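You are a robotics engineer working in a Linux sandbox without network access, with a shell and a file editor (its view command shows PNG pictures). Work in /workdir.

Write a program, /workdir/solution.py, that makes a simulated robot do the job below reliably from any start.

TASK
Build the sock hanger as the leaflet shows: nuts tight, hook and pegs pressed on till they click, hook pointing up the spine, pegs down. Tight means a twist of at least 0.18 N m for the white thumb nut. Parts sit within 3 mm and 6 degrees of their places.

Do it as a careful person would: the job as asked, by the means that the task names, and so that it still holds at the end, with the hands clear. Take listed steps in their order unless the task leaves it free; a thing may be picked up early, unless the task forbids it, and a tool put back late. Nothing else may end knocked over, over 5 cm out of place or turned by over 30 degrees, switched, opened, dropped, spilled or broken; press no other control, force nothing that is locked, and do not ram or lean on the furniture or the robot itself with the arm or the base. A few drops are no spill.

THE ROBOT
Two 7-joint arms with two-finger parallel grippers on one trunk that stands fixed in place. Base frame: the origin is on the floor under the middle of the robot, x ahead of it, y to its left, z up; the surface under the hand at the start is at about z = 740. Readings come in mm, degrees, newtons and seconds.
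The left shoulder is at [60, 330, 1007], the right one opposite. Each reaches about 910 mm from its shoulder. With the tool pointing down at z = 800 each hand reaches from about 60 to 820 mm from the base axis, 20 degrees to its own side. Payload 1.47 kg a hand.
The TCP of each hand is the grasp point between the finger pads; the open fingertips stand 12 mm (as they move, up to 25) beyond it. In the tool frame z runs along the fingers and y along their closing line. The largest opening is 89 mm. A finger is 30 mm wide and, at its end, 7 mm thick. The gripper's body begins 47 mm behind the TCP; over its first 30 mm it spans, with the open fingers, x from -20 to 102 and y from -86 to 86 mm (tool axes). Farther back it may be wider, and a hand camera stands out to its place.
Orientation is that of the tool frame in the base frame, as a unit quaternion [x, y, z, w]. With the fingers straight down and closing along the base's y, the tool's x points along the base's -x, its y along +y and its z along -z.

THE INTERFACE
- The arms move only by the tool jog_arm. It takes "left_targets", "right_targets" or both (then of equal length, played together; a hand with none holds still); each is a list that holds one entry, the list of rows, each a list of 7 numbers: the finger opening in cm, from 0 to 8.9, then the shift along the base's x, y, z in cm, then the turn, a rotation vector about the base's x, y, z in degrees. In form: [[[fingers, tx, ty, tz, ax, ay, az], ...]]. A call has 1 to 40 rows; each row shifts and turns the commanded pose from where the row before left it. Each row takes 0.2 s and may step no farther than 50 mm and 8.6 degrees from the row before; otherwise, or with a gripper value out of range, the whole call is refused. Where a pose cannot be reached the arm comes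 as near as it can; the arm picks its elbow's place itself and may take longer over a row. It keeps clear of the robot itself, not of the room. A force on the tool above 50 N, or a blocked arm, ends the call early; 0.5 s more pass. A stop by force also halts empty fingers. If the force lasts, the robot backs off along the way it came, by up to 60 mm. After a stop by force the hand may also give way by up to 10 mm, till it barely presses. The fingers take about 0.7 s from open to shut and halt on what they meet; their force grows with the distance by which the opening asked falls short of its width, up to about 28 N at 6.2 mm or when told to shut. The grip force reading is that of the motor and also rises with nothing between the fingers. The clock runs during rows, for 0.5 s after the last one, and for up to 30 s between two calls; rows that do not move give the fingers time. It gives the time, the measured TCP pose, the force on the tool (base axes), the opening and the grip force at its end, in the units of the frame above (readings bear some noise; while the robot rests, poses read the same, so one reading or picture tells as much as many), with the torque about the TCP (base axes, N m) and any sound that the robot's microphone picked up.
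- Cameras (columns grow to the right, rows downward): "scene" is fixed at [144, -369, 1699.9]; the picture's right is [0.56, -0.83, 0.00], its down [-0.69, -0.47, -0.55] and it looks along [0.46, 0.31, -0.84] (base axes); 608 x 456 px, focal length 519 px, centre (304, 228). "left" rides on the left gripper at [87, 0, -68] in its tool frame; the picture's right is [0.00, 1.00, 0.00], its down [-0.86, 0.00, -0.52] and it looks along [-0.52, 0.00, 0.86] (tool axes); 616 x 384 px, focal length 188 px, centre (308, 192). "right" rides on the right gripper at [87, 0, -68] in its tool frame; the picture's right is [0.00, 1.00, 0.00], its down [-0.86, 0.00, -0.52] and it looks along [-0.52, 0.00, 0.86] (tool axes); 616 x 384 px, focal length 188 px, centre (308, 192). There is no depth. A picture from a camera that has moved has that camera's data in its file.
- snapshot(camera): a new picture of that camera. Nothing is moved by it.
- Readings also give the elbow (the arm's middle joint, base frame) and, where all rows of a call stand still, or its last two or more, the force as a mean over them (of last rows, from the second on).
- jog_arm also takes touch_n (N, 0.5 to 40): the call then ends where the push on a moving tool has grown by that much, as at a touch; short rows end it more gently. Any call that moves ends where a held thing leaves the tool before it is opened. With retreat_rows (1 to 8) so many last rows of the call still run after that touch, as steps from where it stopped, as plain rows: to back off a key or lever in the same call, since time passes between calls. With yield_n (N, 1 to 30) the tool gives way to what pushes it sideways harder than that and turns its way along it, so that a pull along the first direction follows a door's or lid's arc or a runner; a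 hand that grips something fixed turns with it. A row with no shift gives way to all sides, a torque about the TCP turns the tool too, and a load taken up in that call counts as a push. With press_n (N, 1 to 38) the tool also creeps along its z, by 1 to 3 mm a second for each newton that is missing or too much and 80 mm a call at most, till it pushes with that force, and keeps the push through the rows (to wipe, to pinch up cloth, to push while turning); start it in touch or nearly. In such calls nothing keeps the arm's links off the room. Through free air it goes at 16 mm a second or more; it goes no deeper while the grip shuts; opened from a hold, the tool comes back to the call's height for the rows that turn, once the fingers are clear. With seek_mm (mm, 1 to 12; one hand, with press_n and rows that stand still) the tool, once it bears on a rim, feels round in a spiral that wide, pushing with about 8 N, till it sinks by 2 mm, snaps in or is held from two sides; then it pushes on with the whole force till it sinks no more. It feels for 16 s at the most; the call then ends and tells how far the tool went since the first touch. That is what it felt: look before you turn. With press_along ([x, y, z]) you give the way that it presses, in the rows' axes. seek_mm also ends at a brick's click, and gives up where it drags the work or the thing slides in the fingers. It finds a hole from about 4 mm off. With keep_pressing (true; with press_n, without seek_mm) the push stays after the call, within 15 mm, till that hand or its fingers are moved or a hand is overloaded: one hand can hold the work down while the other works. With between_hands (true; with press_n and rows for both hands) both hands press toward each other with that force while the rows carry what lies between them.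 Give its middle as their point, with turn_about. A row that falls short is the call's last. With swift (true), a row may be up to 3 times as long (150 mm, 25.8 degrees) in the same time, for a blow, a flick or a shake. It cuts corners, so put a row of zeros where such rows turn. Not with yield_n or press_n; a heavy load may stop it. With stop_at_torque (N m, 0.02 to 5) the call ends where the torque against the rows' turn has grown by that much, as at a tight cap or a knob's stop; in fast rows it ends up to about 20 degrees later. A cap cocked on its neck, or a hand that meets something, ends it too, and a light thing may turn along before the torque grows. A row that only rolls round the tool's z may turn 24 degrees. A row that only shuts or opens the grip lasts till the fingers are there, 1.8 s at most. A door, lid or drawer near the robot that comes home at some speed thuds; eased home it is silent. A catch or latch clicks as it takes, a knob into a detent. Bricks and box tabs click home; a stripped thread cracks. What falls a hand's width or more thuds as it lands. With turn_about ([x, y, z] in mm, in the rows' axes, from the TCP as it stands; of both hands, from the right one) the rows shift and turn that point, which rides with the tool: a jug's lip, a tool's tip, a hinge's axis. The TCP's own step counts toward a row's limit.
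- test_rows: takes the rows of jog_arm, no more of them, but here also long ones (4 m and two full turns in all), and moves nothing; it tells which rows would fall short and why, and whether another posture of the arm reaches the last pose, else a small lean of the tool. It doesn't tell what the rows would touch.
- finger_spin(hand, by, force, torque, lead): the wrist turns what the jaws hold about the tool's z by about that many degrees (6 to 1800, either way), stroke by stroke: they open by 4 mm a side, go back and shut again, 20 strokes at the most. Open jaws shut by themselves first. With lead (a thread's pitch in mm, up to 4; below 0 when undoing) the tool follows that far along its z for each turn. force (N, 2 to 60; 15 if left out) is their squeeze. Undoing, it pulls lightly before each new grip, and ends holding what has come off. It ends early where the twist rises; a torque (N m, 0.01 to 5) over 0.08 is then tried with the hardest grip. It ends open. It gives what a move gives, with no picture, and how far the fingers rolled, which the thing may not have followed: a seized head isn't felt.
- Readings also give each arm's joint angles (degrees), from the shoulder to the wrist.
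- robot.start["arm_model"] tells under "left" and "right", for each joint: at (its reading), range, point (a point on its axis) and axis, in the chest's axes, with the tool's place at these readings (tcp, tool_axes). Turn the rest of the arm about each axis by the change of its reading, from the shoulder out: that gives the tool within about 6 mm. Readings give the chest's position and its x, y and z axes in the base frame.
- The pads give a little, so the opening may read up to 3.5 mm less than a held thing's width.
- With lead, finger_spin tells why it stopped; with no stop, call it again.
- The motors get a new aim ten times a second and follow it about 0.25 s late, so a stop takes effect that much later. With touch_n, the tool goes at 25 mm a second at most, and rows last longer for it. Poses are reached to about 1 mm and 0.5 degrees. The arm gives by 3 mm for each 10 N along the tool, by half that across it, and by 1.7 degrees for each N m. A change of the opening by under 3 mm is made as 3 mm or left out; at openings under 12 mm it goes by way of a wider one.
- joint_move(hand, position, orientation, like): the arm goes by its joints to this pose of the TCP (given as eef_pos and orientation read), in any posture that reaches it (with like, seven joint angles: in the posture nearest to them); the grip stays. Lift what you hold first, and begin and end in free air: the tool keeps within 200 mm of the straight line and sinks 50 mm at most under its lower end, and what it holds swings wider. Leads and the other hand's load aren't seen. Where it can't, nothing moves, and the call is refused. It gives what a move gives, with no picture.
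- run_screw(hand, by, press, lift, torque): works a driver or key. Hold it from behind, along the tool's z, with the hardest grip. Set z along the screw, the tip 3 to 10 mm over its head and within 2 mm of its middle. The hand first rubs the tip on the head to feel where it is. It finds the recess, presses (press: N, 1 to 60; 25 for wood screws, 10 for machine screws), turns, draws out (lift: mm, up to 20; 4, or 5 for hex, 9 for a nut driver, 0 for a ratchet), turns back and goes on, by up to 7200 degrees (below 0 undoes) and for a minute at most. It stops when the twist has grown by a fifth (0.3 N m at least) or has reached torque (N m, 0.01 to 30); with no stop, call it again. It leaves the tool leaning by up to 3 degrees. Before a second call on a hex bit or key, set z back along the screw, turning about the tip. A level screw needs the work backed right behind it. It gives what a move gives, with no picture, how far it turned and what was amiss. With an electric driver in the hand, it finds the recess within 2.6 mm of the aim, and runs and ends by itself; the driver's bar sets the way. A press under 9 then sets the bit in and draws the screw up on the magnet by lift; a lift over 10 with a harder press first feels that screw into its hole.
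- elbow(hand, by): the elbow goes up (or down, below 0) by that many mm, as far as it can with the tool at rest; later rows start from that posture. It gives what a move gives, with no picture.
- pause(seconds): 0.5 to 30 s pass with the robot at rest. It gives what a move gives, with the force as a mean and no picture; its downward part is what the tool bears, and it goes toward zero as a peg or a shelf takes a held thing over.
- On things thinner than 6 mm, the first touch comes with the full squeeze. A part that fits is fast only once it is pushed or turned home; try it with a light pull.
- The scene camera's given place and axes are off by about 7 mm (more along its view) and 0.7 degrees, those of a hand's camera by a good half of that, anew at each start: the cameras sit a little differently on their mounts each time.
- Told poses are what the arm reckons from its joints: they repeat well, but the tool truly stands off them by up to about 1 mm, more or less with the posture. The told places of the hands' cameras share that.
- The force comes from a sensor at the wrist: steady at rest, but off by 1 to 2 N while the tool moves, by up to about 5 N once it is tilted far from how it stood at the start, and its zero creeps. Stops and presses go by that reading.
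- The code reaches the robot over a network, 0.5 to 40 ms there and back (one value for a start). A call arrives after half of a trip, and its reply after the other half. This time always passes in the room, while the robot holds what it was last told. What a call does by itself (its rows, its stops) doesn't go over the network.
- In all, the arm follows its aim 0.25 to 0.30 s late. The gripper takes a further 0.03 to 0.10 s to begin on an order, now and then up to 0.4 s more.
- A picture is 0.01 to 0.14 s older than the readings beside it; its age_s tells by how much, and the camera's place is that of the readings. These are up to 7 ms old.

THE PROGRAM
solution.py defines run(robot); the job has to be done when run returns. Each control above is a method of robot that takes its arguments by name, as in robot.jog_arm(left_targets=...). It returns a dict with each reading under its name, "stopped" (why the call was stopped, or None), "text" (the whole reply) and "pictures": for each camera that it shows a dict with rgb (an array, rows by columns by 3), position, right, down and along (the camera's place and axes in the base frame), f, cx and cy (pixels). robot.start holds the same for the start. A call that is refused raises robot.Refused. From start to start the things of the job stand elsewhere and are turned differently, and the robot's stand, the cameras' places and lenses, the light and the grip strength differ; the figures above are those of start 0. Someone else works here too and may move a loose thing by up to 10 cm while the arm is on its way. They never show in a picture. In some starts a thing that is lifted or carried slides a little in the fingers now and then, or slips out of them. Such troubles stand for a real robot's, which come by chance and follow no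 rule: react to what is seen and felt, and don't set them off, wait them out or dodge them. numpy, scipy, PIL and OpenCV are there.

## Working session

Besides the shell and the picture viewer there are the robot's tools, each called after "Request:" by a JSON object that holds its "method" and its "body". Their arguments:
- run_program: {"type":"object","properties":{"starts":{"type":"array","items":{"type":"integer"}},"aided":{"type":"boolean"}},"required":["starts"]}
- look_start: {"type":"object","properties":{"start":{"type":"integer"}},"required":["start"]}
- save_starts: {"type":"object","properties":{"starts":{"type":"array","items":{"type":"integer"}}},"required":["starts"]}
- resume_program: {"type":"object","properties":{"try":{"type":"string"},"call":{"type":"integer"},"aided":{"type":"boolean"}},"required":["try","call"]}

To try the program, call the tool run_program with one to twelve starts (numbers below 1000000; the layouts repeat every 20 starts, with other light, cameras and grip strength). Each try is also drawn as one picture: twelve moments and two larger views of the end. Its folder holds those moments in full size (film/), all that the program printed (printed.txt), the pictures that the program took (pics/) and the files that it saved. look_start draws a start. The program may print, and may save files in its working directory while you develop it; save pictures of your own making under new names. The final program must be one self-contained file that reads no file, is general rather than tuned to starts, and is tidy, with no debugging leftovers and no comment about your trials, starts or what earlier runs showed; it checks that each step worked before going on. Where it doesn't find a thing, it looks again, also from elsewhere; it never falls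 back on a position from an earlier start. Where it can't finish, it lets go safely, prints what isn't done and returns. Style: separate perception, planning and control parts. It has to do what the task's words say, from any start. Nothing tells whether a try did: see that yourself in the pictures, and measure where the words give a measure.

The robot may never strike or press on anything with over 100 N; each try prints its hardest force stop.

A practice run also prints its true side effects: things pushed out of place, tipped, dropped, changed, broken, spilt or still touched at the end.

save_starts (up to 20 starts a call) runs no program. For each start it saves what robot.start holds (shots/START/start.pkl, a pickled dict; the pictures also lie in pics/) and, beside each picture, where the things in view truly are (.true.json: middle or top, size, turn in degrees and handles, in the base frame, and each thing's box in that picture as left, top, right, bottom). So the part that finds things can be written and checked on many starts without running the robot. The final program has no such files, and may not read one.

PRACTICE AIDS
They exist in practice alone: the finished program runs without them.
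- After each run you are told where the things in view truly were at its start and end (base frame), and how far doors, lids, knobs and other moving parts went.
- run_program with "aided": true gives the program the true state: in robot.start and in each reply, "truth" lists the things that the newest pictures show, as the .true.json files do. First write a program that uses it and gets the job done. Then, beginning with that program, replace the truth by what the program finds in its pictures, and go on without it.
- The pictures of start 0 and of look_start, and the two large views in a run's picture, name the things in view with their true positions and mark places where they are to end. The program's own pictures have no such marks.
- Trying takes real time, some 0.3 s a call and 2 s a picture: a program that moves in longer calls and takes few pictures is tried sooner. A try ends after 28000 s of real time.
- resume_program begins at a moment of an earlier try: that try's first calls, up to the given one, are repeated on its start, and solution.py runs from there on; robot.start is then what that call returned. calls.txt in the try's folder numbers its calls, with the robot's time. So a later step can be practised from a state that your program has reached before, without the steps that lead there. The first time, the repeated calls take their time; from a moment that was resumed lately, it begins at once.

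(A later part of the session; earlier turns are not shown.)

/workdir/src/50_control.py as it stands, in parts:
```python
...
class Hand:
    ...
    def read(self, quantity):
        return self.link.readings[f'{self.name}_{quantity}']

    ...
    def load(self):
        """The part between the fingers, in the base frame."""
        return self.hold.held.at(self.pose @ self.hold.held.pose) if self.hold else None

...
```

Request:
{"method": "run_program", "body": {"starts": [44,48,60,61,62,63,65,67,69,71,73,76], "aided": true}}

```text
start 44: the program ran to its end; ended at 1210 s after 523 calls; force stops 0; side effects: none; picture: runs/032_start44/film.png
truly, at the start (base frame, mm): white hanger spine middle [597.0, 296.0, 763.0], turned -28.0 degrees; short teal bar middle [522.0, 524.0, 757.0], turned 10.0 degrees; long teal bar middle [613.0, 432.0, 757.0], turned 1.0 degrees; white thumb nut middle [514.0, 84.0, 759.0], turned 128.0 degrees; pink hanger peg middle [802.0, -119.0, 750.0], turned 78.0 degrees; pink hanger peg middle [536.0, -239.0, 754.0], turned -2.0 degrees; pink hanger peg middle [723.0, -78.0, 756.0], turned -8.0 degrees; pink hanger peg middle [727.0, -192.0, 756.0], turned -89.0 degrees; white thumb nut middle [730.0, 149.0, 759.0], turned -119.0 degrees; pink hanger peg middle [645.0, -19.0, 756.0], turned -69.0 degrees; pink hanger peg middle [566.0, -133.0, 756.0], turned -12.0 degrees; pink hanger peg middle [726.0, -288.0, 746.0], turned 107.0 degrees; pink hanger peg middle [468.0, -162.0, 756.0], turned 100.0 degrees; pink hanger peg middle [504.0, -29.0, 756.0], turned -82.0 degrees; pink hanger peg middle [634.0, -209.0, 756.0], turned 12.0 degrees; white hanger hook middle [746.0, 266.0, 758.0], turned -120.0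 degrees
truly, at the end (base frame, mm): white hanger spine middle [618.0, 13.0, 764.0], turned -88.0 degrees; short teal bar middle [637.0, 14.0, 757.0], turned -88.0 degrees; long teal bar middle [550.0, 10.0, 757.0], turned -88.0 degrees; white thumb nut middle [644.0, 14.0, 773.0], turned 126.0 degrees; pink hanger peg middle [519.0, -125.0, 756.0], turned -88.0 degrees; pink hanger peg middle [518.0, -76.0, 756.0], turned -87.0 degrees; pink hanger peg middle [514.0, 46.0, 756.0], turned -89.0 degrees; pink hanger peg middle [606.0, -90.0, 756.0], turned -90.0 degrees; white thumb nut middle [556.0, 11.0, 773.0], turned -133.0 degrees; pink hanger peg middle [599.0, 117.0, 756.0], turned -88.0 degrees; pink hanger peg middle [601.0, 61.0, 756.0], turned -88.0 degrees; pink hanger peg middle [516.0, -27.0, 756.0], turned -88.0 degrees; pink hanger peg middle [512.0, 95.0, 756.0], turned -89.0 degrees; pink hanger peg middle [510.0, 143.0, 756.0], turned -88.0 degrees; pink hanger peg middle [604.0, -35.0, 756.0], turned -89.0 degrees; white hanger hook middle [719.0, 17.0, 758.0], turned -88.0 degrees
The sock hanger is built.
t 1210.3 cpu 104

start 48: the program ran to its end; ended at 1293 s after 569 calls; force stops 0; side effects: none; picture: runs/032_start48/film.png
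truly, at the start (base frame, mm): white hanger spine middle [649.0, 96.0, 763.0], turned 123.0 degrees; short teal bar middle [542.0, 465.0, 754.0], turned 165.0 degrees; long teal bar middle [615.0, 332.0, 757.0], turned 0.0 degrees; white thumb nut middle [546.0, 255.0, 759.0], turned 22.0 degrees; pink hanger peg middle [765.0, -128.0, 756.0], turned -111.0 degrees; pink hanger peg middle [495.0, -293.0, 756.0], turned -171.0 degrees; pink hanger peg middle [753.0, -218.0, 756.0], turned 18.0 degrees; pink hanger peg middle [714.0, -398.0, 746.0], turned -61.0 degrees; white thumb nut middle [533.0, 5.0, 759.0], turned -135.0 degrees; pink hanger peg middle [643.0, -112.0, 756.0], turned 3.0 degrees; pink hanger peg middle [643.0, -183.0, 756.0], turned -117.0 degrees; pink hanger peg middle [621.0, -241.0, 756.0], turned -90.0 degrees; pink hanger peg middle [582.0, -398.0, 746.0], turned -74.0 degrees; pink hanger peg middle [523.0, -113.0, 756.0], turned 77.0 degrees; pink hanger peg middle [671.0, -330.0, 756.0], turned 98.0 degrees; white hanger hook middle [666.0, 210.0, 758.0], turned -179.0 degrees
truly, at the end (base frame, mm): white hanger spine middle [598.0, -1.0, 764.0], turned -93.0 degrees; short teal bar middle [617.0, -1.0, 757.0], turned -93.0 degrees; long teal bar middle [530.0, 2.0, 757.0], turned -92.0 degrees; white thumb nut middle [624.0, -2.0, 773.0], turned -42.0 degrees; pink hanger peg middle [490.0, -130.0, 756.0], turned -92.0 degrees; pink hanger peg middle [499.0, 138.0, 756.0], turned -92.0 degrees; pink hanger peg middle [578.0, -103.0, 756.0], turned -93.0 degrees; pink hanger peg middle [493.0, -33.0, 756.0], turned -91.0 degrees; white thumb nut middle [536.0, 2.0, 773.0], turned -68.0 degrees; pink hanger peg middle [585.0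, 49.0, 756.0], turned -94.0 degrees; pink hanger peg middle [587.0, 104.0, 756.0], turned -93.0 degrees; pink hanger peg middle [580.0, -48.0, 756.0], turned -92.0 degrees; pink hanger peg middle [496.0, 40.0, 756.0], turned -93.0 degrees; pink hanger peg middle [497.0, 88.0, 756.0], turned -91.0 degrees; pink hanger peg middle [492.0, -81.0, 756.0], turned -92.0 degrees; white hanger hook middle [699.0, -4.0, 758.0], turned -90.0 degrees
peg 4 of the short bar: the fingers did not close on the part
peg 4 of the long bar: the seat is not to be seen or not free
peg 5 of the long bar: the right hand was stopped in row 3 (right hand): the held thing left the tool; the commanded pose is now the measured one
The sock hanger is built.
t 1292.8 cpu 133

start 60: the program ran to its end; ended at 1465 s after 663 calls; force stops 0; side effects: none; picture: runs/032_start60/film.png
truly, at the start (base frame, mm): white hanger spine middle [680.0, 2.0, 763.0], turned -13.0 degrees; short teal bar middle [693.0, 455.0, 756.0], turned 148.0 degrees; long teal bar middle [653.0, 326.0, 757.0], turned -2.0 degrees; white thumb nut middle [679.0, 144.0, 759.0], turned 124.0 degrees; pink hanger peg middle [767.0, -69.0, 756.0], turned 58.0 degrees; pink hanger peg middle [627.0, -310.0, 756.0], turned 63.0 degrees; pink hanger peg middle [623.0, -400.0, 746.0], turned 80.0 degrees; pink hanger peg middle [734.0, -345.0, 746.0], turned 106.0 degrees; white thumb nut middle [537.0, 191.0, 759.0], turned -104.0 degrees; pink hanger peg middle [639.0, -121.0, 756.0], turned 84.0 degrees; pink hanger peg middle [743.0, -279.0, 756.0], turned -84.0 degrees; pink hanger peg middle [450.0, -156.0, 746.0], turned 8.0 degrees; pink hanger peg middle [545.0, -303.0, 756.0], turned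 -30.0 degrees; pink hanger peg middle [524.0, -125.0, 756.0], turned -34.0 degrees; pink hanger peg middle [523.0, -218.0, 756.0], turned -54.0 degrees; white hanger hook middle [490.0, 125.0, 758.0], turned -79.0 degrees
truly, at the end (base frame, mm): white hanger spine middle [622.0, -19.0, 764.0], turned -98.0 degrees; short teal bar middle [642.0, -22.0, 757.0], turned -98.0 degrees; long teal bar middle [555.0, -10.0, 757.0], turned -99.0 degrees; white thumb nut middle [561.0, -11.0, 773.0], turned 124.0 degrees; pink hanger peg middle [514.0, -40.0, 756.0], turned -99.0 degrees; pink hanger peg middle [533.0, 80.0, 756.0], turned -99.0 degrees; pink hanger peg middle [525.0, 31.0, 756.0], turned -100.0 degrees; pink hanger peg middle [507.0, -89.0, 756.0], turned -99.0 degrees; white thumb nut middle [648.0, -22.0, 773.0], turned -50.0 degrees; pink hanger peg middle [614.0, 31.0, 756.0], turned -99.0 degrees; pink hanger peg middle [540.0, 128.0, 756.0], turned -99.0 degrees; pink hanger peg middle [500.0, -137.0, 756.0], turned -99.0 degrees; pink hanger peg middle [593.0, -120.0, 756.0], turned -98.0 degrees; pink hanger peg middle [621.0, 85.0, 756.0], turned -96.0 degrees; pink hanger peg middle [601.0, -65.0, 756.0], turned -98.0 degrees; white hanger hook middle [723.0, -32.0, 758.0], turned -98.0 degrees
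long bar: the fingers did not close on the part
peg 5 of the long bar: the fingers did not close on the part
The long bar may be left a little out of square.
The sock hanger is built.
t 1464.8 cpu 123

start 61: the program ran to its end; ended at 1372 s after 589 calls; force stops 0; side effects: none; picture: runs/032_start61/film.png
truly, at the start (base frame, mm): white hanger spine middle [608.0, 177.0, 763.0], turned -32.0 degrees; short teal bar middle [569.0, 458.0, 757.0], turned -63.0 degrees; long teal bar middle [706.0, 282.0, 757.0], turned 92.0 degrees; white thumb nut middle [519.0, 298.0, 759.0], turned 25.0 degrees; pink hanger peg middle [732.0, -73.0, 746.0], turned -177.0 degrees; pink hanger peg middle [669.0, -89.0, 756.0], turned -90.0 degrees; pink hanger peg middle [669.0, -141.0, 756.0], turned -90.0 degrees; pink hanger peg middle [655.0, -241.0, 752.0], turned 107.0 degrees; white thumb nut middle [437.0, 235.0, 759.0], turned -102.0 degrees; pink hanger peg middle [554.0, -16.0, 756.0], turned 73.0 degrees; pink hanger peg middle [563.0, -100.0, 756.0], turned 93.0 degrees; pink hanger peg middle [525.0, -169.0, 756.0], turned 8.0 degrees; pink hanger peg middle [499.0, -286.0, 746.0], turned 123.0 degrees; pink hanger peg middle [473.0, -37.0, 756.0], turned -90.0 degrees; pink hanger peg middle [390.0, -145.0, 748.0], turned -74.0 degrees; white hanger hook middle [466.0, 100.0, 758.0], turned 119.0 degrees
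truly, at the end (base frame, mm): white hanger spine middle [558.0, 30.0, 764.0], turned -96.0 degrees; short teal bar middle [577.0, 28.0, 757.0], turned -96.0 degrees; long teal bar middle [490.0, 37.0, 757.0], turned -96.0 degrees; white thumb nut middle [584.0, 27.0, 773.0], turned -42.0 degrees; pink hanger peg middle [445.0, -44.0, 756.0], turned -95.0 degrees; pink hanger peg middle [537.0, -16.0, 756.0], turned -96.0 degrees; pink hanger peg middle [464.0, 125.0, 756.0], turned -96.0 degrees; pink hanger peg middle [440.0, -93.0, 756.0], turned -96.0 degrees; white thumb nut middle [496.0, 37.0, 773.0], turned 91.0 degrees; pink hanger peg middle [554.0, 135.0, 756.0], turned -96.0 degrees; pink hanger peg middle [531.0, -71.0, 756.0], turned -99.0 degrees; pink hanger peg middle [470.0, 174.0, 756.0], turned -96.0 degrees; pink hanger peg middle [459.0, 76.0, 756.0], turned -96.0 degrees; pink hanger peg middle [547.0, 79.0, 756.0], turned -96.0 degrees; pink hanger peg middle [451.0, 5.0, 756.0], turned -97.0 degrees; white hanger hook middle [658.0, 19.0, 758.0], turned -97.0 degrees
nut of the short bar: the left hand was stopped in row 4 (left hand): the held thing left the tool; the commanded pose is now the measured one
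The sock hanger is built.
t 1371.8 cpu 116

start 62: the program ran to its end; ended at 1289 s after 573 calls; force stops 0; side effects: none; picture: runs/032_start62/film.png
truly, at the start (base frame, mm): white hanger spine middle [670.0, 76.0, 763.0], turned -156.0 degrees; short teal bar middle [624.0, 529.0, 757.0], turned 2.0 degrees; long teal bar middle [565.0, 432.0, 757.0], turned 0.0 degrees; white thumb nut middle [399.0, 91.0, 751.0], turned 93.0 degrees; pink hanger peg middle [758.0, -82.0, 746.0], turned 150.0 degrees; pink hanger peg middle [618.0, -272.0, 746.0], turned 121.0 degrees; pink hanger peg middle [483.0, -231.0, 756.0], turned 167.0 degrees; pink hanger peg middle [653.0, -202.0, 756.0], turned 88.0 degrees; white thumb nut middle [700.0, 232.0, 759.0], turned 28.0 degrees; pink hanger peg middle [559.0, -12.0, 756.0], turned 17.0 degrees; pink hanger peg middle [526.0, -248.0, 750.0], turned 7.0 degrees; pink hanger peg middle [492.0, -137.0, 756.0], turned 81.0 degrees; pink hanger peg middle [556.0, -107.0, 756.0], turned 12.0 degrees; pink hanger peg middle [484.0, -17.0, 756.0], turned -15.0 degrees; pink hanger peg middle [395.0, -147.0, 750.0], turned -88.0 degrees; white hanger hook middle [594.0, 314.0, 758.0], turned 70.0 degrees
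truly, at the end (base frame, mm): white hanger spine middle [557.0, 1.0, 764.0], turned -90.0 degrees; short teal bar middle [577.0, 1.0, 757.0], turned -90.0 degrees; long teal bar middle [489.0, 1.0, 757.0], turned -90.0 degrees; white thumb nut middle [495.0, 1.0, 773.0], turned 116.0 degrees; pink hanger peg middle [454.0, -133.0, 756.0], turned -90.0 degrees; pink hanger peg middle [454.0, 37.0, 756.0], turned -90.0 degrees; pink hanger peg middle [454.0, 134.0, 756.0], turned -90.0 degrees; pink hanger peg middle [454.0, 85.0, 756.0], turned -90.0 degrees; white thumb nut middle [583.0, 1.0, 773.0], turned -55.0 degrees; pink hanger peg middle [542.0, 105.0, 756.0], turned -90.0 degrees; pink hanger peg middle [454.0, -35.0, 756.0], turned -90.0 degrees; pink hanger peg middle [542.0, -46.0, 756.0], turned -91.0 degrees; pink hanger peg middle [542.0, 49.0, 756.0], turned -90.0 degrees; pink hanger peg middle [542.0, -103.0, 756.0], turned -90.0 degrees; pink hanger peg middle [454.0, -85.0, 756.0], turned -90.0 degrees; white hanger hook middle [658.0, 0.0, 758.0], turned -91.0 degrees
The sock hanger is built.
t 1288.8 cpu 114

start 63: the program ran to its end; ended at 1315 s after 574 calls; force stops 0; side effects: none; picture: runs/032_start63/film.png
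truly, at the start (base frame, mm): white hanger spine middle [622.0, -5.0, 763.0], turned 75.0 degrees; short teal bar middle [590.0, 442.0, 757.0], turned -147.0 degrees; long teal bar middle [565.0, 332.0, 757.0], turned 0.0 degrees; white thumb nut middle [389.0, 216.0, 749.0], turned -135.0 degrees; pink hanger peg middle [633.0, -116.0, 756.0], turned -105.0 degrees; pink hanger peg middle [451.0, -366.0, 746.0], turned -161.0 degrees; pink hanger peg middle [703.0, -151.0, 756.0], turned -166.0 degrees; pink hanger peg middle [591.0, -301.0, 756.0], turned -125.0 degrees; white thumb nut middle [512.0, 183.0, 759.0], turned 70.0 degrees; pink hanger peg middle [414.0, -122.0, 756.0], turned -10.0 degrees; pink hanger peg middle [468.0, -271.0, 756.0], turned -93.0 degrees; pink hanger peg middle [650.0, -241.0, 756.0], turned -96.0 degrees; pink hanger peg middle [421.0, -235.0, 756.0], turned 84.0 degrees; pink hanger peg middle [514.0, -129.0, 756.0], turned -100.0 degrees; pink hanger peg middle [700.0, -377.0, 746.0], turned -110.0 degrees; white hanger hook middle [662.0, 89.0, 758.0], turned -114.0 degrees
truly, at the end (base frame, mm): white hanger spine middle [573.0, -3.0, 764.0], turned -90.0 degrees; short teal bar middle [593.0, -3.0, 757.0], turned -90.0 degrees; long teal bar middle [505.0, -2.0, 757.0], turned -91.0 degrees; white thumb nut middle [599.0, -3.0, 773.0], turned -134.0 degrees; pink hanger peg middle [558.0, 102.0, 756.0], turned -91.0 degrees; pink hanger peg middle [469.0, -37.0, 756.0], turned -92.0 degrees; pink hanger peg middle [557.0, -50.0, 756.0], turned -91.0 degrees; pink hanger peg middle [473.0, 133.0, 756.0], turned -92.0 degrees; white thumb nut middle [511.0, -2.0, 773.0], turned 29.0 degrees; pink hanger peg middle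 [467.0, -86.0, 756.0], turned -91.0 degrees; pink hanger peg middle [472.0, 84.0, 756.0], turned -92.0 degrees; pink hanger peg middle [557.0, -106.0, 756.0], turned -91.0 degrees; pink hanger peg middle [466.0, -136.0, 756.0], turned -89.0 degrees; pink hanger peg middle [558.0, 45.0, 756.0], turned -90.0 degrees; pink hanger peg middle [470.0, 36.0, 756.0], turned -93.0 degrees; white hanger hook middle [674.0, -3.0, 758.0], turned -90.0 degrees
peg 3 of the long bar: the part does not lie right in its seat
peg 4 of the long bar: the seat is not to be seen or not free
The long bar may be left a little out of square.
The sock hanger is built.
t 1315.1 cpu 114

start 65: the program ran to its end; ended at 1219 s after 518 calls; force stops 0; side effects: none; picture: runs/032_start65/film.png
truly, at the start (base frame, mm): white hanger spine middle [673.0, -128.0, 763.0], turned 90.0 degrees; short teal bar middle [563.0, 349.0, 756.0], turned 28.0 degrees; long teal bar middle [613.0, 235.0, 757.0], turned 0.0 degrees; white thumb nut middle [485.0, 24.0, 759.0], turned 28.0 degrees; pink hanger peg middle [806.0, -327.0, 746.0], turned 107.0 degrees; pink hanger peg middle [677.0, -330.0, 756.0], turned -162.0 degrees; pink hanger peg middle [647.0, -503.0, 746.0], turned 161.0 degrees; pink hanger peg middle [574.0, -516.0, 746.0], turned 8.0 degrees; white thumb nut middle [739.0, 52.0, 759.0], turned 48.0 degrees; pink hanger peg middle [618.0, -234.0, 756.0], turned -90.0 degrees; pink hanger peg middle [570.0, -391.0, 756.0], turned -118.0 degrees; pink hanger peg middle [588.0, -305.0, 756.0], turned -166.0 degrees; pink hanger peg middle [746.0, -489.0, 746.0], turned 74.0 degrees; pink hanger peg middle [520.0, -224.0, 756.0], turned 111.0 degrees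; pink hanger peg middle [503.0, -289.0, 756.0], turned -118.0 degrees; white hanger hook middle [680.0, -37.0, 758.0], turned -4.0 degrees
truly, at the end (base frame, mm): white hanger spine middle [608.0, -23.0, 764.0], turned -91.0 degrees; short teal bar middle [628.0, -23.0, 757.0], turned -92.0 degrees; long teal bar middle [540.0, -22.0, 757.0], turned -91.0 degrees; white thumb nut middle [546.0, -22.0, 773.0], turned 51.0 degrees; pink hanger peg middle [502.0, -155.0, 756.0], turned -91.0 degrees; pink hanger peg middle [590.0, -126.0, 756.0], turned -93.0 degrees; pink hanger peg middle [506.0, 15.0, 756.0], turned -91.0 degrees; pink hanger peg middle [507.0, 65.0, 756.0], turned -94.0 degrees; white thumb nut middle [634.0, -24.0, 773.0], turned 136.0 degrees; pink hanger peg middle [596.0, 81.0, 756.0], turned -91.0 degrees; pink hanger peg middle [507.0, 113.0, 756.0], turned -91.0 degrees; pink hanger peg middle [594.0, 25.0, 756.0], turned -91.0 degrees; pink hanger peg middle [503.0, -107.0, 756.0], turned -89.0 degrees; pink hanger peg middle [504.0, -57.0, 756.0], turned -92.0 degrees; pink hanger peg middle [592.0, -69.0, 756.0], turned -94.0 degrees; white hanger hook middle [709.0, -25.0, 758.0], turned -90.0 degrees
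peg 5 of the long bar: the part has shifted in the fingers
The sock hanger is built.
t 1218.8 cpu 104

start 67: the program ran to its end; ended at 1202 s after 549 calls; force stops 0; side effects: none; picture: runs/032_start67/film.png
truly, at the start (base frame, mm): white hanger spine middle [617.0, -94.0, 763.0], turned 101.0 degrees; short teal bar middle [555.0, 357.0, 756.0], turned -33.0 degrees; long teal bar middle [565.0, 232.0, 757.0], turned 0.0 degrees; white thumb nut middle [668.0, 13.0, 759.0], turned -53.0 degrees; pink hanger peg middle [717.0, -210.0, 756.0], turned -90.0 degrees; pink hanger peg middle [669.0, -289.0, 756.0], turned -90.0 degrees; pink hanger peg middle [486.0, -341.0, 756.0], turned -10.0 degrees; pink hanger peg middle [660.0, -349.0, 756.0], turned 76.0 degrees; white thumb nut middle [429.0, 29.0, 759.0], turned 81.0 degrees; pink hanger peg middle [586.0, -232.0, 756.0], turned 92.0 degrees; pink hanger peg middle [593.0, -343.0, 756.0], turned -173.0 degrees; pink hanger peg middle [471.0, -485.0, 746.0], turned 129.0 degrees; pink hanger peg middle [428.0, -274.0, 756.0], turned -85.0 degrees; pink hanger peg middle [473.0, -237.0, 756.0], turned -90.0 degrees; pink hanger peg middle [650.0, -476.0, 746.0], turned 51.0 degrees; white hanger hook middle [512.0, 43.0, 758.0], turned -156.0 degrees
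truly, at the end (base frame, mm): white hanger spine middle [569.0, 1.0, 764.0], turned -93.0 degrees; short teal bar middle [589.0, 0.0, 757.0], turned -93.0 degrees; long teal bar middle [502.0, 5.0, 757.0], turned -94.0 degrees; white thumb nut middle [508.0, 4.0, 773.0], turned -31.0 degrees; pink hanger peg middle [464.0, -29.0, 756.0], turned -94.0 degrees; pink hanger peg middle [557.0, 50.0, 756.0], turned -93.0 degrees; pink hanger peg middle [476.0, 141.0, 756.0], turned -94.0 degrees; pink hanger peg middle [460.0, -78.0, 756.0], turned -94.0 degrees; white thumb nut middle [595.0, -1.0, 773.0], turned 153.0 degrees; pink hanger peg middle [469.0, 44.0, 756.0], turned -95.0 degrees; pink hanger peg middle [551.0, -46.0, 756.0], turned -93.0 degrees; pink hanger peg middle [473.0, 92.0, 756.0], turned -94.0 degrees; pink hanger peg middle [548.0, -101.0, 756.0], turned -95.0 degrees; pink hanger peg middle [560.0, 106.0, 756.0], turned -93.0 degrees; pink hanger peg middle [457.0, -126.0, 756.0], turned -95.0 degrees; white hanger hook middle [670.0, -5.0, 758.0], turned -94.0 degrees
The long bar may be left a little out of square.
The sock hanger is built.
t 1202.1 cpu 108

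start 69: the program ran to its end; ended at 1258 s after 546 calls; force stops 0; side effects: none; picture: runs/032_start69/film.png
truly, at the start (base frame, mm): white hanger spine middle [534.0, 98.0, 763.0], turned 119.0 degrees; short teal bar middle [619.0, 484.0, 757.0], turned 174.0 degrees; long teal bar middle [608.0, 375.0, 757.0], turned 1.0 degrees; white thumb nut middle [594.0, 247.0, 759.0], turned 141.0 degrees; pink hanger peg middle [862.0, -142.0, 746.0], turned 149.0 degrees; pink hanger peg middle [607.0, -309.0, 748.0], turned 0.0 degrees; pink hanger peg middle [647.0, -103.0, 756.0], turned 0.0 degrees; pink hanger peg middle [623.0, -197.0, 756.0], turned 54.0 degrees; white thumb nut middle [603.0, 299.0, 759.0], turned -85.0 degrees; pink hanger peg middle [586.0, -80.0, 756.0], turned -2.0 degrees; pink hanger peg middle [537.0, -204.0, 756.0], turned 34.0 degrees; pink hanger peg middle [435.0, -177.0, 748.0], turned -54.0 degrees; pink hanger peg middle [712.0, -263.0, 756.0], turned -50.0 degrees; pink hanger peg middle [527.0, -69.0, 756.0], turned -55.0 degrees; pink hanger peg middle [526.0, -290.0, 756.0], turned -160.0 degrees; white hanger hook middle [723.0, 149.0, 758.0], turned 66.0 degrees
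truly, at the end (base frame, mm): white hanger spine middle [615.0, -15.0, 764.0], turned -88.0 degrees; short teal bar middle [635.0, -14.0, 757.0], turned -88.0 degrees; long teal bar middle [548.0, -16.0, 757.0], turned -88.0 degrees; white thumb nut middle [553.0, -16.0, 773.0], turned 80.0 degrees; pink hanger peg middle [518.0, -151.0, 756.0], turned -89.0 degrees; pink hanger peg middle [514.0, -54.0, 756.0], turned -88.0 degrees; pink hanger peg middle [597.0, 89.0, 756.0], turned -88.0 degrees; pink hanger peg middle [507.0, 116.0, 756.0], turned -87.0 degrees; white thumb nut middle [641.0, -14.0, 773.0], turned -123.0 degrees; pink hanger peg middle [601.0, -62.0, 756.0], turned -90.0 degrees; pink hanger peg middle [598.0, 34.0, 756.0], turned -89.0 degrees; pink hanger peg middle [516.0, -103.0, 756.0], turned -88.0 degrees; pink hanger peg middle [509.0, 67.0, 756.0], turned -88.0 degrees; pink hanger peg middle [602.0, -118.0, 756.0], turned -89.0 degrees; pink hanger peg middle [511.0, 18.0, 756.0], turned -88.0 degrees; white hanger hook middle [716.0, -11.0, 758.0], turned -88.0 degrees
The sock hanger is built.
t 1258.2 cpu 109

start 71: the program ran to its end; ended at 1184 s after 512 calls; force stops 0; side effects: none; picture: runs/032_start71/film.png
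truly, at the start (base frame, mm): white hanger spine middle [542.0, 230.0, 763.0], turned -5.0 degrees; short teal bar middle [565.0, 497.0, 757.0], turned 0.0 degrees; long teal bar middle [565.0, 432.0, 757.0], turned 0.0 degrees; white thumb nut middle [401.0, 389.0, 753.0], turned 89.0 degrees; pink hanger peg middle [750.0, -34.0, 746.0], turned -12.0 degrees; pink hanger peg middle [669.0, -89.0, 756.0], turned -90.0 degrees; pink hanger peg middle [702.0, -297.0, 746.0], turned 151.0 degrees; pink hanger peg middle [689.0, -227.0, 756.0], turned 89.0 degrees; white thumb nut middle [450.0, 241.0, 759.0], turned -123.0 degrees; pink hanger peg middle [571.0, -37.0, 756.0], turned -90.0 degrees; pink hanger peg middle [587.0, -271.0, 746.0], turned -101.0 degrees; pink hanger peg middle [395.0, -121.0, 750.0], turned -90.0 degrees; pink hanger peg middle [673.0, -130.0, 756.0], turned 82.0 degrees; pink hanger peg middle [444.0, -14.0, 756.0], turned 134.0 degrees; pink hanger peg middle [476.0, -122.0, 756.0], turned 11.0 degrees; white hanger hook middle [701.0, 311.0, 758.0], turned 37.0 degrees
truly, at the end (base frame, mm): white hanger spine middle [572.0, -11.0, 764.0], turned -91.0 degrees; short teal bar middle [592.0, -12.0, 757.0], turned -92.0 degrees; long teal bar middle [504.0, -9.0, 757.0], turned -91.0 degrees; white thumb nut middle [598.0, -12.0, 773.0], turned 177.0 degrees; pink hanger peg middle [465.0, -143.0, 756.0], turned -90.0 degrees; pink hanger peg middle [558.0, 37.0, 756.0], turned -92.0 degrees; pink hanger peg middle [470.0, 27.0, 756.0], turned -91.0 degrees; pink hanger peg middle [467.0, -94.0, 756.0], turned -91.0 degrees; white thumb nut middle [510.0, -10.0, 773.0], turned -67.0 degrees; pink hanger peg middle [553.0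, -114.0, 756.0], turned -94.0 degrees; pink hanger peg middle [472.0, 126.0, 756.0], turned -91.0 degrees; pink hanger peg middle [471.0, 77.0, 756.0], turned -91.0 degrees; pink hanger peg middle [468.0, -45.0, 756.0], turned -91.0 degrees; pink hanger peg middle [560.0, 93.0, 756.0], turned -92.0 degrees; pink hanger peg middle [555.0, -59.0, 756.0], turned -92.0 degrees; white hanger hook middle [673.0, -14.0, 758.0], turned -91.0 degrees
The sock hanger is built.
t 1183.9 cpu 98

start 73: the program ran to its end; ended at 1161 s after 479 calls; force stops 0; side effects: none; picture: runs/032_start73/film.png
truly, at the start (base frame, mm): white hanger spine middle [591.0, -23.0, 763.0], turned 100.0 degrees; short teal bar middle [621.0, 356.0, 757.0], turned -1.0 degrees; long teal bar middle [620.0, 291.0, 757.0], turned -1.0 degrees; white thumb nut middle [582.0, 144.0, 759.0], turned 106.0 degrees; pink hanger peg middle [887.0, -321.0, 746.0], turned 154.0 degrees; pink hanger peg middle [550.0, -298.0, 756.0], turned -150.0 degrees; pink hanger peg middle [672.0, -443.0, 746.0], turned 161.0 degrees; pink hanger peg middle [740.0, -430.0, 746.0], turned -25.0 degrees; white thumb nut middle [533.0, 86.0, 759.0], turned -137.0 degrees; pink hanger peg middle [621.0, -179.0, 756.0], turned -91.0 degrees; pink hanger peg middle [558.0, -450.0, 746.0], turned 84.0 degrees; pink hanger peg middle [708.0, -267.0, 756.0], turned -177.0 degrees; pink hanger peg middle [476.0, -317.0, 756.0], turned 86.0 degrees; pink hanger peg middle [501.0, -172.0, 756.0], turned -138.0 degrees; pink hanger peg middle [465.0, -249.0, 756.0], turned 139.0 degrees; white hanger hook middle [699.0, 139.0, 758.0], turned -97.0 degrees
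truly, at the end (base frame, mm): white hanger spine middle [602.0, -3.0, 764.0], turned -93.0 degrees; short teal bar middle [621.0, -4.0, 757.0], turned -93.0 degrees; long teal bar middle [533.0, 0.0, 757.0], turned -92.0 degrees; white thumb nut middle [540.0, 0.0, 773.0], turned -19.0 degrees; pink hanger peg middle [493.0, -133.0, 756.0], turned -92.0 degrees; pink hanger peg middle [581.0, -106.0, 756.0], turned -95.0 degrees; pink hanger peg middle [500.0, 38.0, 756.0], turned -93.0 degrees; pink hanger peg middle [501.0, 86.0, 756.0], turned -92.0 degrees; white thumb nut middle [628.0, -4.0, 773.0], turned -88.0 degrees; pink hanger peg middle [591.0, 101.0, 756.0], turned -94.0 degrees; pink hanger peg middle [495.0, -84.0, 756.0], turned -92.0 degrees; pink hanger peg middle [584.0, -51.0, 756.0], turned -93.0 degrees; pink hanger peg middle [497.0, -34.0, 756.0], turned -93.0 degrees; pink hanger peg middle [589.0, 45.0, 756.0], turned -92.0 degrees; pink hanger peg middle [503.0, 135.0, 756.0], turned -92.0 degrees; white hanger hook middle [703.0, -7.0, 758.0], turned -91.0 degrees
The sock hanger is built.
t 1161.0 cpu 93

start 76: the program ran to its end; ended at 1601 s after 693 calls; force stops 0; side effects: none; picture: runs/032_start76/film.png
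truly, at the start (base frame, mm): white hanger spine middle [570.0, -148.0, 763.0], turned 66.0 degrees; short teal bar middle [581.0, 307.0, 757.0], turned 0.0 degrees; long teal bar middle [581.0, 242.0, 757.0], turned 0.0 degrees; white thumb nut middle [601.0, 11.0, 759.0], turned -72.0 degrees; pink hanger peg middle [680.0, -228.0, 756.0], turned -90.0 degrees; pink hanger peg middle [601.0, -412.0, 756.0], turned -8.0 degrees; pink hanger peg middle [488.0, -378.0, 756.0], turned -99.0 degrees; pink hanger peg middle [499.0, -439.0, 748.0], turned 27.0 degrees; white thumb nut middle [488.0, 18.0, 759.0], turned -118.0 degrees; pink hanger peg middle [582.0, -227.0, 756.0], turned -90.0 degrees; pink hanger peg middle [564.0, -401.0, 756.0], turned -1.0 degrees; pink hanger peg middle [661.0, -494.0, 746.0], turned -152.0 degrees; pink hanger peg middle [487.0, -338.0, 756.0], turned -93.0 degrees; pink hanger peg middle [484.0, -226.0, 756.0], turned -90.0 degrees; pink hanger peg middle [696.0, -380.0, 756.0], turned 96.0 degrees; white hanger hook middle [654.0, 130.0, 758.0], turned 166.0 degrees
truly, at the end (base frame, mm): white hanger spine middle [589.0, -15.0, 764.0], turned -101.0 degrees; short teal bar middle [609.0, -19.0, 757.0], turned -101.0 degrees; long teal bar middle [522.0, -2.0, 757.0], turned -102.0 degrees; white thumb nut middle [529.0, -4.0, 773.0], turned 122.0 degrees; pink hanger peg middle [481.0, -29.0, 756.0], turned -104.0 degrees; pink hanger peg middle [516.0, 136.0, 756.0], turned -102.0 degrees; pink hanger peg middle [506.0, 89.0, 756.0], turned -103.0 degrees; pink hanger peg middle [460.0, -126.0, 756.0], turned -102.0 degrees; white thumb nut middle [615.0, -20.0, 773.0], turned 19.0 degrees; pink hanger peg middle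 [594.0, 89.0, 756.0], turned -100.0 degrees; pink hanger peg middle [554.0, -115.0, 756.0], turned -101.0 degrees; pink hanger peg middle [495.0, 40.0, 756.0], turned -100.0 degrees; pink hanger peg middle [565.0, -59.0, 756.0], turned -102.0 degrees; pink hanger peg middle [584.0, 35.0, 756.0], turned -102.0 degrees; pink hanger peg middle [471.0, -78.0, 756.0], turned -102.0 degrees; white hanger hook middle [689.0, -32.0, 758.0], turned -97.0 degrees
spine: the left hand was stopped in row 4 (left hand): the held thing left the tool; the commanded pose is now the measured one
nut of the short bar: the left hand was stopped in row 14 (left hand): the arm was blocked (forearm on something outside); the commanded pose is now the measured one
nut of the short bar: the part does not go on
peg 3 of the long bar: the part does not lie right in its seat
The long bar may be left a little out of square.
The sock hanger is built.
t 1601.3 cpu 154
```

```bash
cd /workdir; for s in 44 48 60 61 62 63 65 67 69 71 73 76; do echo "$s: $(grep '= swing_of' runs/032_start$s/trace.txt | sed 's/.*-> //' | cut -c1-22 | tr '\n' '|')"; done; grep -n -B14 -A6 "blocked (forearm" runs/032_start76/trace.txt | head -30 | cut -c1-210
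```

```text
44: -0.51 [0.0, 0.0, 214.0|
48: 0.53 [0.0, 1.0, 51.0, |
60: -1.70 [-1.0, -2.0, 222|-1.69 [-1.0, -2.0, 222|-1.66 [0.0, -1.0, 222.|-1.63 [0.0, -1.0, 222.|
61: 0.02 [0.0, 0.0, 54.0, |
62: -0.18 [0.0, 0.0, 206.0|
63: -1.16 [0.0, -1.0, -44.|-1.12 [0.0, -1.0, -43.|-1.15 [0.0, -1.0, -44.|-1.18 [0.0, -1.0, -43.|
65: -0.03 [-1.0, 0.0, 142.|
67: -0.98 [0.0, -1.0, 62.0|-0.97 [0.0, -1.0, 62.0|-1.02 [0.0, -1.0, 62.0|-0.96 [0.0, -1.0, 62.0|
69: 0.76 [0.0, 0.0, 168.0,|
71: 0.42 [-1.0, 0.0, 268.0|
73: 0.75 [0.0, 1.0, 74.0, |
76: -1.30 [0.0, -1.0, 223.|-1.27 [-1.0, -1.0, 223|-1.39 [-1.0, -1.0, 223|-1.15 [0.0, -1.0, 223.|
366-  480.5   < take  -> left 
367-  480.5   > lay_down ( left [600.77,-16.32,763.55])
368-  480.5     = resting_place ( <nut [460,80,804] y-66 t180> <hold left g10 [458.3,77.9,780.7]f54p-15 c20.2 relay> (<spine [572,-12,763] y-90 t0> <short [595,-17,757] y-90 t0> <long [507,-17,757] y-90 t0> <nu
369-  484.1     #170 jog_arm left 13  [640.9,-116.4,821.2] F [-0.1,-0.1,-0.5] w 27.6 q [79,76,-54,63,-10,51,96]    
370-  484.1     > set_down (left [641.1,-115.9,775.1]f30p60)
371-  485.1       #171 jog_arm left 2  [640.7,-114.9,798.6] F [-0.2,0.2,-0.6] w 27.6 q [79,78,-54,63,-10,50,98]    
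372-  489.2         #172 jog_arm left 18 {'touch_n': 2.5} [641.0,-117.9,775.4] F [0.0,0.3,0.3] w 27.6 q [77,80,-53,60,-10,50,99]  stopped in row 18 (left hand): the force on the tool changed by as much as was a
373-  489.2       = feel_toward (left [641.1,-115.9,772.1]f30p60) -> 3.31 
374-  489.2     < set_down  -> None 
375-  490.1     #173 jog_arm left 1  [641.0,-117.8,775.4] F [0.0,0.2,-0.2] w 39.6 q [77,80,-53,60,-10,50,99]    
376-  491.3     #174 jog_arm left 3  [640.9,-117.6,821.2] F [-0.5,0.0,-0.7] w 39.6 q [79,75,-54,64,-11,50,97]    
377-  491.3   < lay_down  -> None 
378-  491.3   = next_part ( nut of the short bar [572.0,-12.0,749.5,-90.0] ) -> (<nut [660,-107,763] y-148 t91> [600.8,-16.6,763.5,-89.6]) 
379-  491.3   > take ( <nut [660,-107,763] y-148 t91> [600.8,-16.6,763.5,-89.6])
380:  498.7     #175 jog_arm left 16  [496.2,370.8,979.6] F [0.2,0.0,-0.5] w 0.0 q [73,-30,-68,124,-31,68,19]  stopped in row 14 (left hand): the arm was blocked (forearm on something outside); the commanded po
381:  498.7   ! take the left hand was stopped in row 14 (left hand): the arm was blocked (forearm on something outside); the commanded pose is now the measured one
382:  498.7 ! build the left hand was stopped in row 14 (left hand): the arm was blocked (forearm on something outside); the commanded pose is now the measured one
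383-  498.7 > recover ()
384-  498.7   #176 picture 45 left
385-  498.7 < recover  -> None 
386-  498.7 > build ( nut of the short bar)
387-  498.7   = next_part ( nut of the short bar [572.0,-12.0,749.5,-90.0] ) -> (<nut [660,-107,763] y-148 t91> [600.8,-16.6,763.5,-89.6]) 
388-  498.7   > take ( <nut [660,-107,763] y-148 t91> [600.8,-16.6,763.5,-89.6])
```

```bash
cd /workdir; awk '/> square_up/{f=1} f' runs/032_start60/trace.txt | grep -v "picture" | cut -c1-200 | sed 's/ q \[[^]]*\]//' | head -48
```

```text
 1293.0 > square_up ()
 1295.4   #563 jog_arm right 9  [558.8,-10.9,846.8] F [0.1,0.0,0.2] w 60.0    
 1295.4   scene  frame[-1.2,0.5,-0.5] err[-0.1,-0.6,-0.3,-0.6]tt0 play[-0.3,-1.4]
 1295.4   = swing_of ( long ) -> -1.70 [-1.0, -2.0, 222.0, 47.0]
 1299.2   #565 jog_arm right 12  [490.5,-379.9,990.7] F [0.1,0.1,0.2] w 0.0    
 1302.6   #566 jog_arm left 14  [586.7,-11.2,822.4] F [-0.4,-0.1,0.3] w 36.0    
 1303.6   #567 jog_arm right 2  [490.4,-380.2,1003.2] F [0.2,0.1,0.1] w 0.0    
 1303.6   > swing_to (right [490.4,-380.2,1003.2]f0p0)
 1304.9     #568 joint_move right 0  [490.6,-380.7,1003.1] F [0.1,0.2,0.2] w 0.0    
 1304.9   < swing_to  -> None 
 1308.9   #569 jog_arm right 17  [536.6,-143.8,836.4] F [0.2,-0.1,0.2] w 0.0    
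 1308.9   > hold_down (right [536.3,-144.5,790.6]f-102p-25)
 1309.8     #570 jog_arm right 2  [536.5,-143.8,796.7] F [0.2,0.0,0.4] w 0.0    
 1311.4     #571 jog_arm right 5 {'press_n': 10, 'press_along': [0, 0, -1], 'keep_pressing': True} [537.5,-144.0,790.6] F [-3.9,-1.1,11.6] w 0.0    
 1311.4   < hold_down  -> None 
 1313.0   #573 jog_arm left 2  [588.4,-10.7,798.2] F [-0.4,-0.2,0.3] w 36.0    
 1314.8     #574 jog_arm left 6 {'touch_n': 4} [588.4,-11.4,776.7] F [-0.5,-0.2,0.2] w 36.0    
 1314.8   = feel_toward (left [588.3,-10.9,776.3]f-2p0) -> 0.39 
 1314.8   > wrench (left -2.70 [544.36,-9.66,750.25])
 1315.8     #575 jog_arm left 1  [588.7,-10.6,777.0] F [0.1,1.2,0.2] w 22.1    
 1317.3     #576 jog_arm left 5 {'turn_about': [-44.340029832883715, 0.9356441134589435, -26.754517883120798]} [591.1,-12.0,777.3] F [4.5,1.5,0.2] w 22.1    
 1318.7     #577 jog_arm left 1  [590.8,-12.0,777.3] F [-0.3,-0.3,0.2] w 36.0    
 1318.7   < wrench  -> None 
 1319.9   #578 jog_arm left 3  [589.3,-12.8,822.7] F [-0.3,-0.2,0.2] w 36.0    
 1321.0   #579 jog_arm right 3  [536.5,-144.6,831.4] F [0.1,0.1,0.3] w 0.0    
 1322.0   #580 jog_arm right 2  [537.8,-144.2,836.8] F [0.2,0.1,0.2] w 0.0    
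 1326.0   #581 jog_arm right 17  [489.8,-379.7,988.9] F [0.2,0.2,0.3] w 0.0    
 1327.0   #582 jog_arm left 2  [588.9,-13.2,841.3] F [-0.4,-0.1,0.2] w 0.0    
 1327.0   > swing_to (left [588.9,-13.2,841.3]f-4p0)
 1328.2     #583 joint_move left 0  [589.0,-13.5,841.1] F [-0.5,-0.2,0.2] w 0.0    
 1328.2   < swing_to  -> None 
 1331.6   #584 jog_arm left 14  [489.3,400.4,989.5] F [-0.4,-0.1,0.2] w 0.0    
 1334.6   #585 jog_arm right 12  [559.1,-9.2,847.6] F [0.2,0.1,0.2] w 60.0    
 1334.6   scene  frame[1.7,-2.1,-0.9] err[-1.0,-1.5,-0.3,-0.4]tt0 play[-0.3,-1.5]
 1334.6   = swing_of ( long ) -> -1.69 [-1.0, -2.0, 222.0, 47.0]
 1337.1   #587 jog_arm right 2  [558.9,-9.8,865.2] F [0.1,0.2,0.3] w 0.0    
 1337.1   > swing_to (right [558.9,-9.8,865.2]f-2p0)
 1338.4     #588 joint_move right 0  [559.0,-10.1,865.3] F [0.3,0.6,0.1] w 0.0    
 1338.4   < swing_to  -> None 
 1341.3   #589 jog_arm right 12  [489.1,-380.0,990.6] F [0.3,0.2,0.1] w 0.0    
 1342.3   #590 jog_arm left 2  [490.2,400.5,1004.7] F [-0.2,-0.2,0.2] w 36.0    
 1342.3   > swing_to (left [490.2,400.5,1004.7]f0p0)
 1343.8     #591 joint_move left 0  [489.9,400.9,1004.0] F [-0.4,-0.1,0.3] w 36.0    
 1343.8   < swing_to  -> None 
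 1347.1   #592 jog_arm left 14  [590.1,-13.4,822.9] F [-0.5,-0.3,0.2] w 36.0    
 1348.1   #593 jog_arm right 2  [489.9,-380.0,1004.0] F [0.2,0.2,0.1] w 0.0    
 1348.1   > swing_to (right [489.9,-380.0,1004.0]f-0p0)
 1349.5     #594 joint_move right 0  [490.0,-379.8,1003.5] F [0.1,0.3,0.3] w 0.0    
```

```bash
cd /workdir; for s in 60 63 67 76 69 73 44; do echo "== $s"; python3 - $s <<'E'
import sys,re
L=open(f'runs/032_start{sys.argv[1]}/trace.txt').read().split('\n'); out=''; n=0
for l in L:
    s=l[8:].strip()
    if s.startswith('> build'):
        name=s[10:-1]
        if 'peg 2 of the short' in name: break
        out+='\n'+name[:22]+':'
    elif m:=re.search(r'play\[(.*?)\]',s): out+=' '+m[1]
    elif s.startswith('> screw_down'): out+=' SPIN'
    elif s.startswith('> hold_down'): out+=' HOLD'
    elif s.startswith('> slip_on'): out+=' ON'
print('\n'.join(out.split('\n')[3:]))
E
done
```

```text
== 60
long bar: -0.0
long bar: -0.1 -0.1 ON 0.1,-0.1
nut of the long bar: 0.3,-0.3 ON 0.2,-0.4 HOLD SPIN -0.7,-0.6
nut of the short bar: -0.6,-0.7 ON -0.3,-0.9 HOLD SPIN -0.3,-1.2
hook: -0.4,-1.2 ON -0.4,-1.2
peg 1 of the short bar: -0.3,-1.5 ON -0.4,-1.6
== 63
long bar: 0.1 0.1 ON 0.4,-0.3
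nut of the long bar: 0.5,-0.3 ON 0.0,-0.3 HOLD SPIN 0.5,-0.1
nut of the short bar: 0.4,-0.1 ON 0.6,-0.5 HOLD SPIN 0.4,-0.5
hook: 0.4,-0.5 ON 0.4,-0.5
peg 1 of the short bar: 0.4,-0.8 ON 0.3,-0.8
== 67
long bar: -0.0 ON 0.0,0.0
nut of the long bar: 0.1,0.1 0.1,0.0 ON 0.1,-0.0 HOLD SPIN 1.1,-0.3
nut of the short bar: 1.1,-0.2 1.1,-0.3 ON 1.1,-0.4 HOLD SPIN 0.9,0.1
hook: 0.9,0.0 0.9,0.0 ON 0.9,0.0
peg 1 of the short bar: 0.7,-0.3 ON 0.6,-0.4
== 76
short bar:  ON 0.0
long bar: 0.0 ON -0.0,-0.2
nut of the long bar: 0.1,-0.1 0.2,-0.0 ON 0.2,-0.2 HOLD SPIN -0.3,0.1
nut of the short bar: -0.3,0.1
nut of the short bar: -0.3,0.2 ON -0.3,-0.9 ON
nut of the short bar: -0.1,-1.1 0.0,-0.9 ON 0.1,-1.1 HOLD SPIN -0.1,-0.9
hook: -0.1,-0.9 ON -0.1,-0.9
peg 1 of the short bar: -0.2,-1.1 ON -0.3,-1.2
== 69
long bar: 0.1 0.1 ON 0.5,-0.0
nut of the long bar: 0.5,-0.0 ON 0.5,-0.1 HOLD SPIN 0.6,0.3
nut of the short bar: 0.6,0.6 ON 0.3,1.1 HOLD SPIN 0.1,1.0
hook: ON
peg 1 of the short bar: 0.1,0.9 ON 0.1,0.9
== 73
long bar: -0.1 -0.1 -0.1 ON 0.1,-0.9
nut of the long bar: 0.2,-0.9 0.2,-1.0 ON -0.4,-0.8 HOLD SPIN 0.2,-0.4
nut of the short bar: 0.2,-0.5 ON 0.1,-0.2 HOLD SPIN -0.2,0.4
hook: -0.3,0.4 ON -0.2,0.4
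peg 1 of the short bar: -0.2,0.4 ON -0.2,0.5
== 44
long bar: -0.1 -0.1 -0.1 ON -0.6,-0.0
nut of the long bar: -0.5,-0.0 ON -0.3,-0.2 HOLD SPIN -0.1,-0.0
nut of the short bar: -0.1,-0.2 ON -0.1,-0.2 HOLD SPIN -0.4,-0.3
hook: -0.4,-0.3 ON -0.5,-0.3
peg 1 of the short bar: -0.5,-0.5 ON -0.5,-0.5
```

```bash
cd /workdir; cat > judge.py <<'E'
"""end state of aided runs, from the last truth lists: swing of the bars and deviation of the pegs"""
import sys,pickle,numpy as np
from scipy.optimize import least_squares
NAME={'white hanger spine':'spine','long teal bar':'long','short teal bar':'short','pink hanger peg':'peg','white hanger hook':'hook','white thumb nut':'nut'}
def rot(a): a=np.radians(a); return np.array([[np.cos(a),-np.sin(a)],[np.sin(a),np.cos(a)]])
def wr(a): return (a+180)%360-180
PIN={'short':(48,104),'long':(36,85,134)}; SY={'short':26,'long':-62}
def judge(T):
    g=lambda k:[t for t in T if t[0]==k]
    if [len(g(k)) for k in ('spine','long','short','peg','hook','nut')]!=[1,1,1,10,1,2]: return None
    sp=g('spine')[0]
    loc=lambda c,v: rot(-v[2])@(np.array(c[:2])-v[:2])
    v0=np.r_[sp[1][:2],sp[2]]
    slots=[(b,s*x) for b in PIN for x in PIN[b] for s in (-1,1)]
    pegs=[]
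    for t in g('peg'):
        ring=np.array(t[1][:2])-rot(t[2])@(0,-25.7)
        pegs.append((t,ring,min(slots,key=lambda s:np.linalg.norm(loc(ring,v0)-(s[1],SY[s[0]]-15)))))
    def res(v):
        r=[*(np.array(sp[1][:2])-v[:2]),wr(sp[2]-v[2])]
        for t in g('nut'): l=loc(t[1],v); r+=[l[0],l[1]-(26 if l[1]>-18 else -62)]
        t=g('hook')[0]; l=loc(np.array(t[1][:2])-rot(t[2])@(0,33),v); r+=[.5*l[0]]
        for b,a in (('short',v[3]),('long',v[4])):
            t=g(b)[0]; r+=[*(loc(t[1],v)-(0,SY[b])-rot(a)@(0,-6)),wr(t[2]-v[2]-a)]
        for t,ring,(b,x) in pegs: r+=[*(.7*(loc(ring,v)-(0,SY[b])-rot(v[3] if b=='short' else v[4])@(x,-15)))]
        return r
    v=least_squares(res,np.r_[v0,0,0]).x
    dev=[np.linalg.norm(loc(t[1],v)-(x,SY[b]-15-25.7)) for t,ring,(b,x) in pegs]
    own=[np.linalg.norm(loc(t[1],v)-(0,SY[b])-rot(v[3] if b=='short' else v[4])@(x,-40.7)) for t,ring,(b,x) in pegs]
    ang=[abs(wr(t[2]-v[2])) for t in g('peg')+g('hook')]
    zs=sorted({(t[0],t[1][2]) for t in T})
    ok=len({s for _,_,s in pegs})==10 and all(t[1][2]==756 for t in g('peg')) and all(t[1][2]==773 for t in g('nut')) and g('hook')[0][1][2]==758
    return f"swing short {v[3]:.2f} long {v[4]:.2f} | peg off: to spine {max(dev):.1f} to own bar {max(own):.1f} | worst angle {max(ang):.1f} | heights {'ok' if ok else zs}"
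if __name__=='__main__':
    for d in sys.argv[1:]:
        S=pickle.load(open(d+'/shots.pkl','rb'))
        for s in S[::-1][:6]:
            r=judge([(NAME[t['name']],t['centre'],t['yaw']) for t in s['truth'] if t['name'] in NAME])
            if r: break
        print(d,r)
E
python3 judge.py runs/032_start*
```

```text
runs/032_start44 swing short -0.36 long -0.33 | peg off: to spine 1.7 to own bar 1.2 | worst angle 2.3 | heights ok
runs/032_start48 swing short -0.10 long 0.68 | peg off: to spine 2.0 to own bar 0.9 | worst angle 2.6 | heights ok
runs/032_start60 swing short -0.12 long -1.04 | peg off: to spine 2.9 to own bar 0.9 | worst angle 2.3 | heights ok
runs/032_start61 swing short -0.25 long -0.36 | peg off: to spine 1.3 to own bar 1.0 | worst angle 3.0 | heights ok
runs/032_start62 swing short -0.18 long -0.15 | peg off: to spine 1.2 to own bar 1.0 | worst angle 1.2 | heights ok
runs/032_start63 swing short -0.05 long -1.01 | peg off: to spine 2.8 to own bar 1.5 | worst angle 2.3 | heights ok
runs/032_start65 swing short -0.58 long -0.05 | peg off: to spine 1.9 to own bar 1.5 | worst angle 2.9 | heights ok
runs/032_start67 swing short -0.17 long -0.99 | peg off: to spine 2.8 to own bar 1.2 | worst angle 1.9 | heights ok
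runs/032_start69 swing short -0.13 long 0.65 | peg off: to spine 1.8 to own bar 1.3 | worst angle 1.7 | heights ok
runs/032_start71 swing short -0.24 long 0.23 | peg off: to spine 1.3 to own bar 0.9 | worst angle 2.3 | heights ok
runs/032_start73 swing short 0.05 long 0.75 | peg off: to spine 2.4 to own bar 0.8 | worst angle 2.2 | heights ok
runs/032_start76 swing short 0.22 long -0.80 | peg off: to spine 2.3 to own bar 1.2 | worst angle 4.3 | heights ok
```

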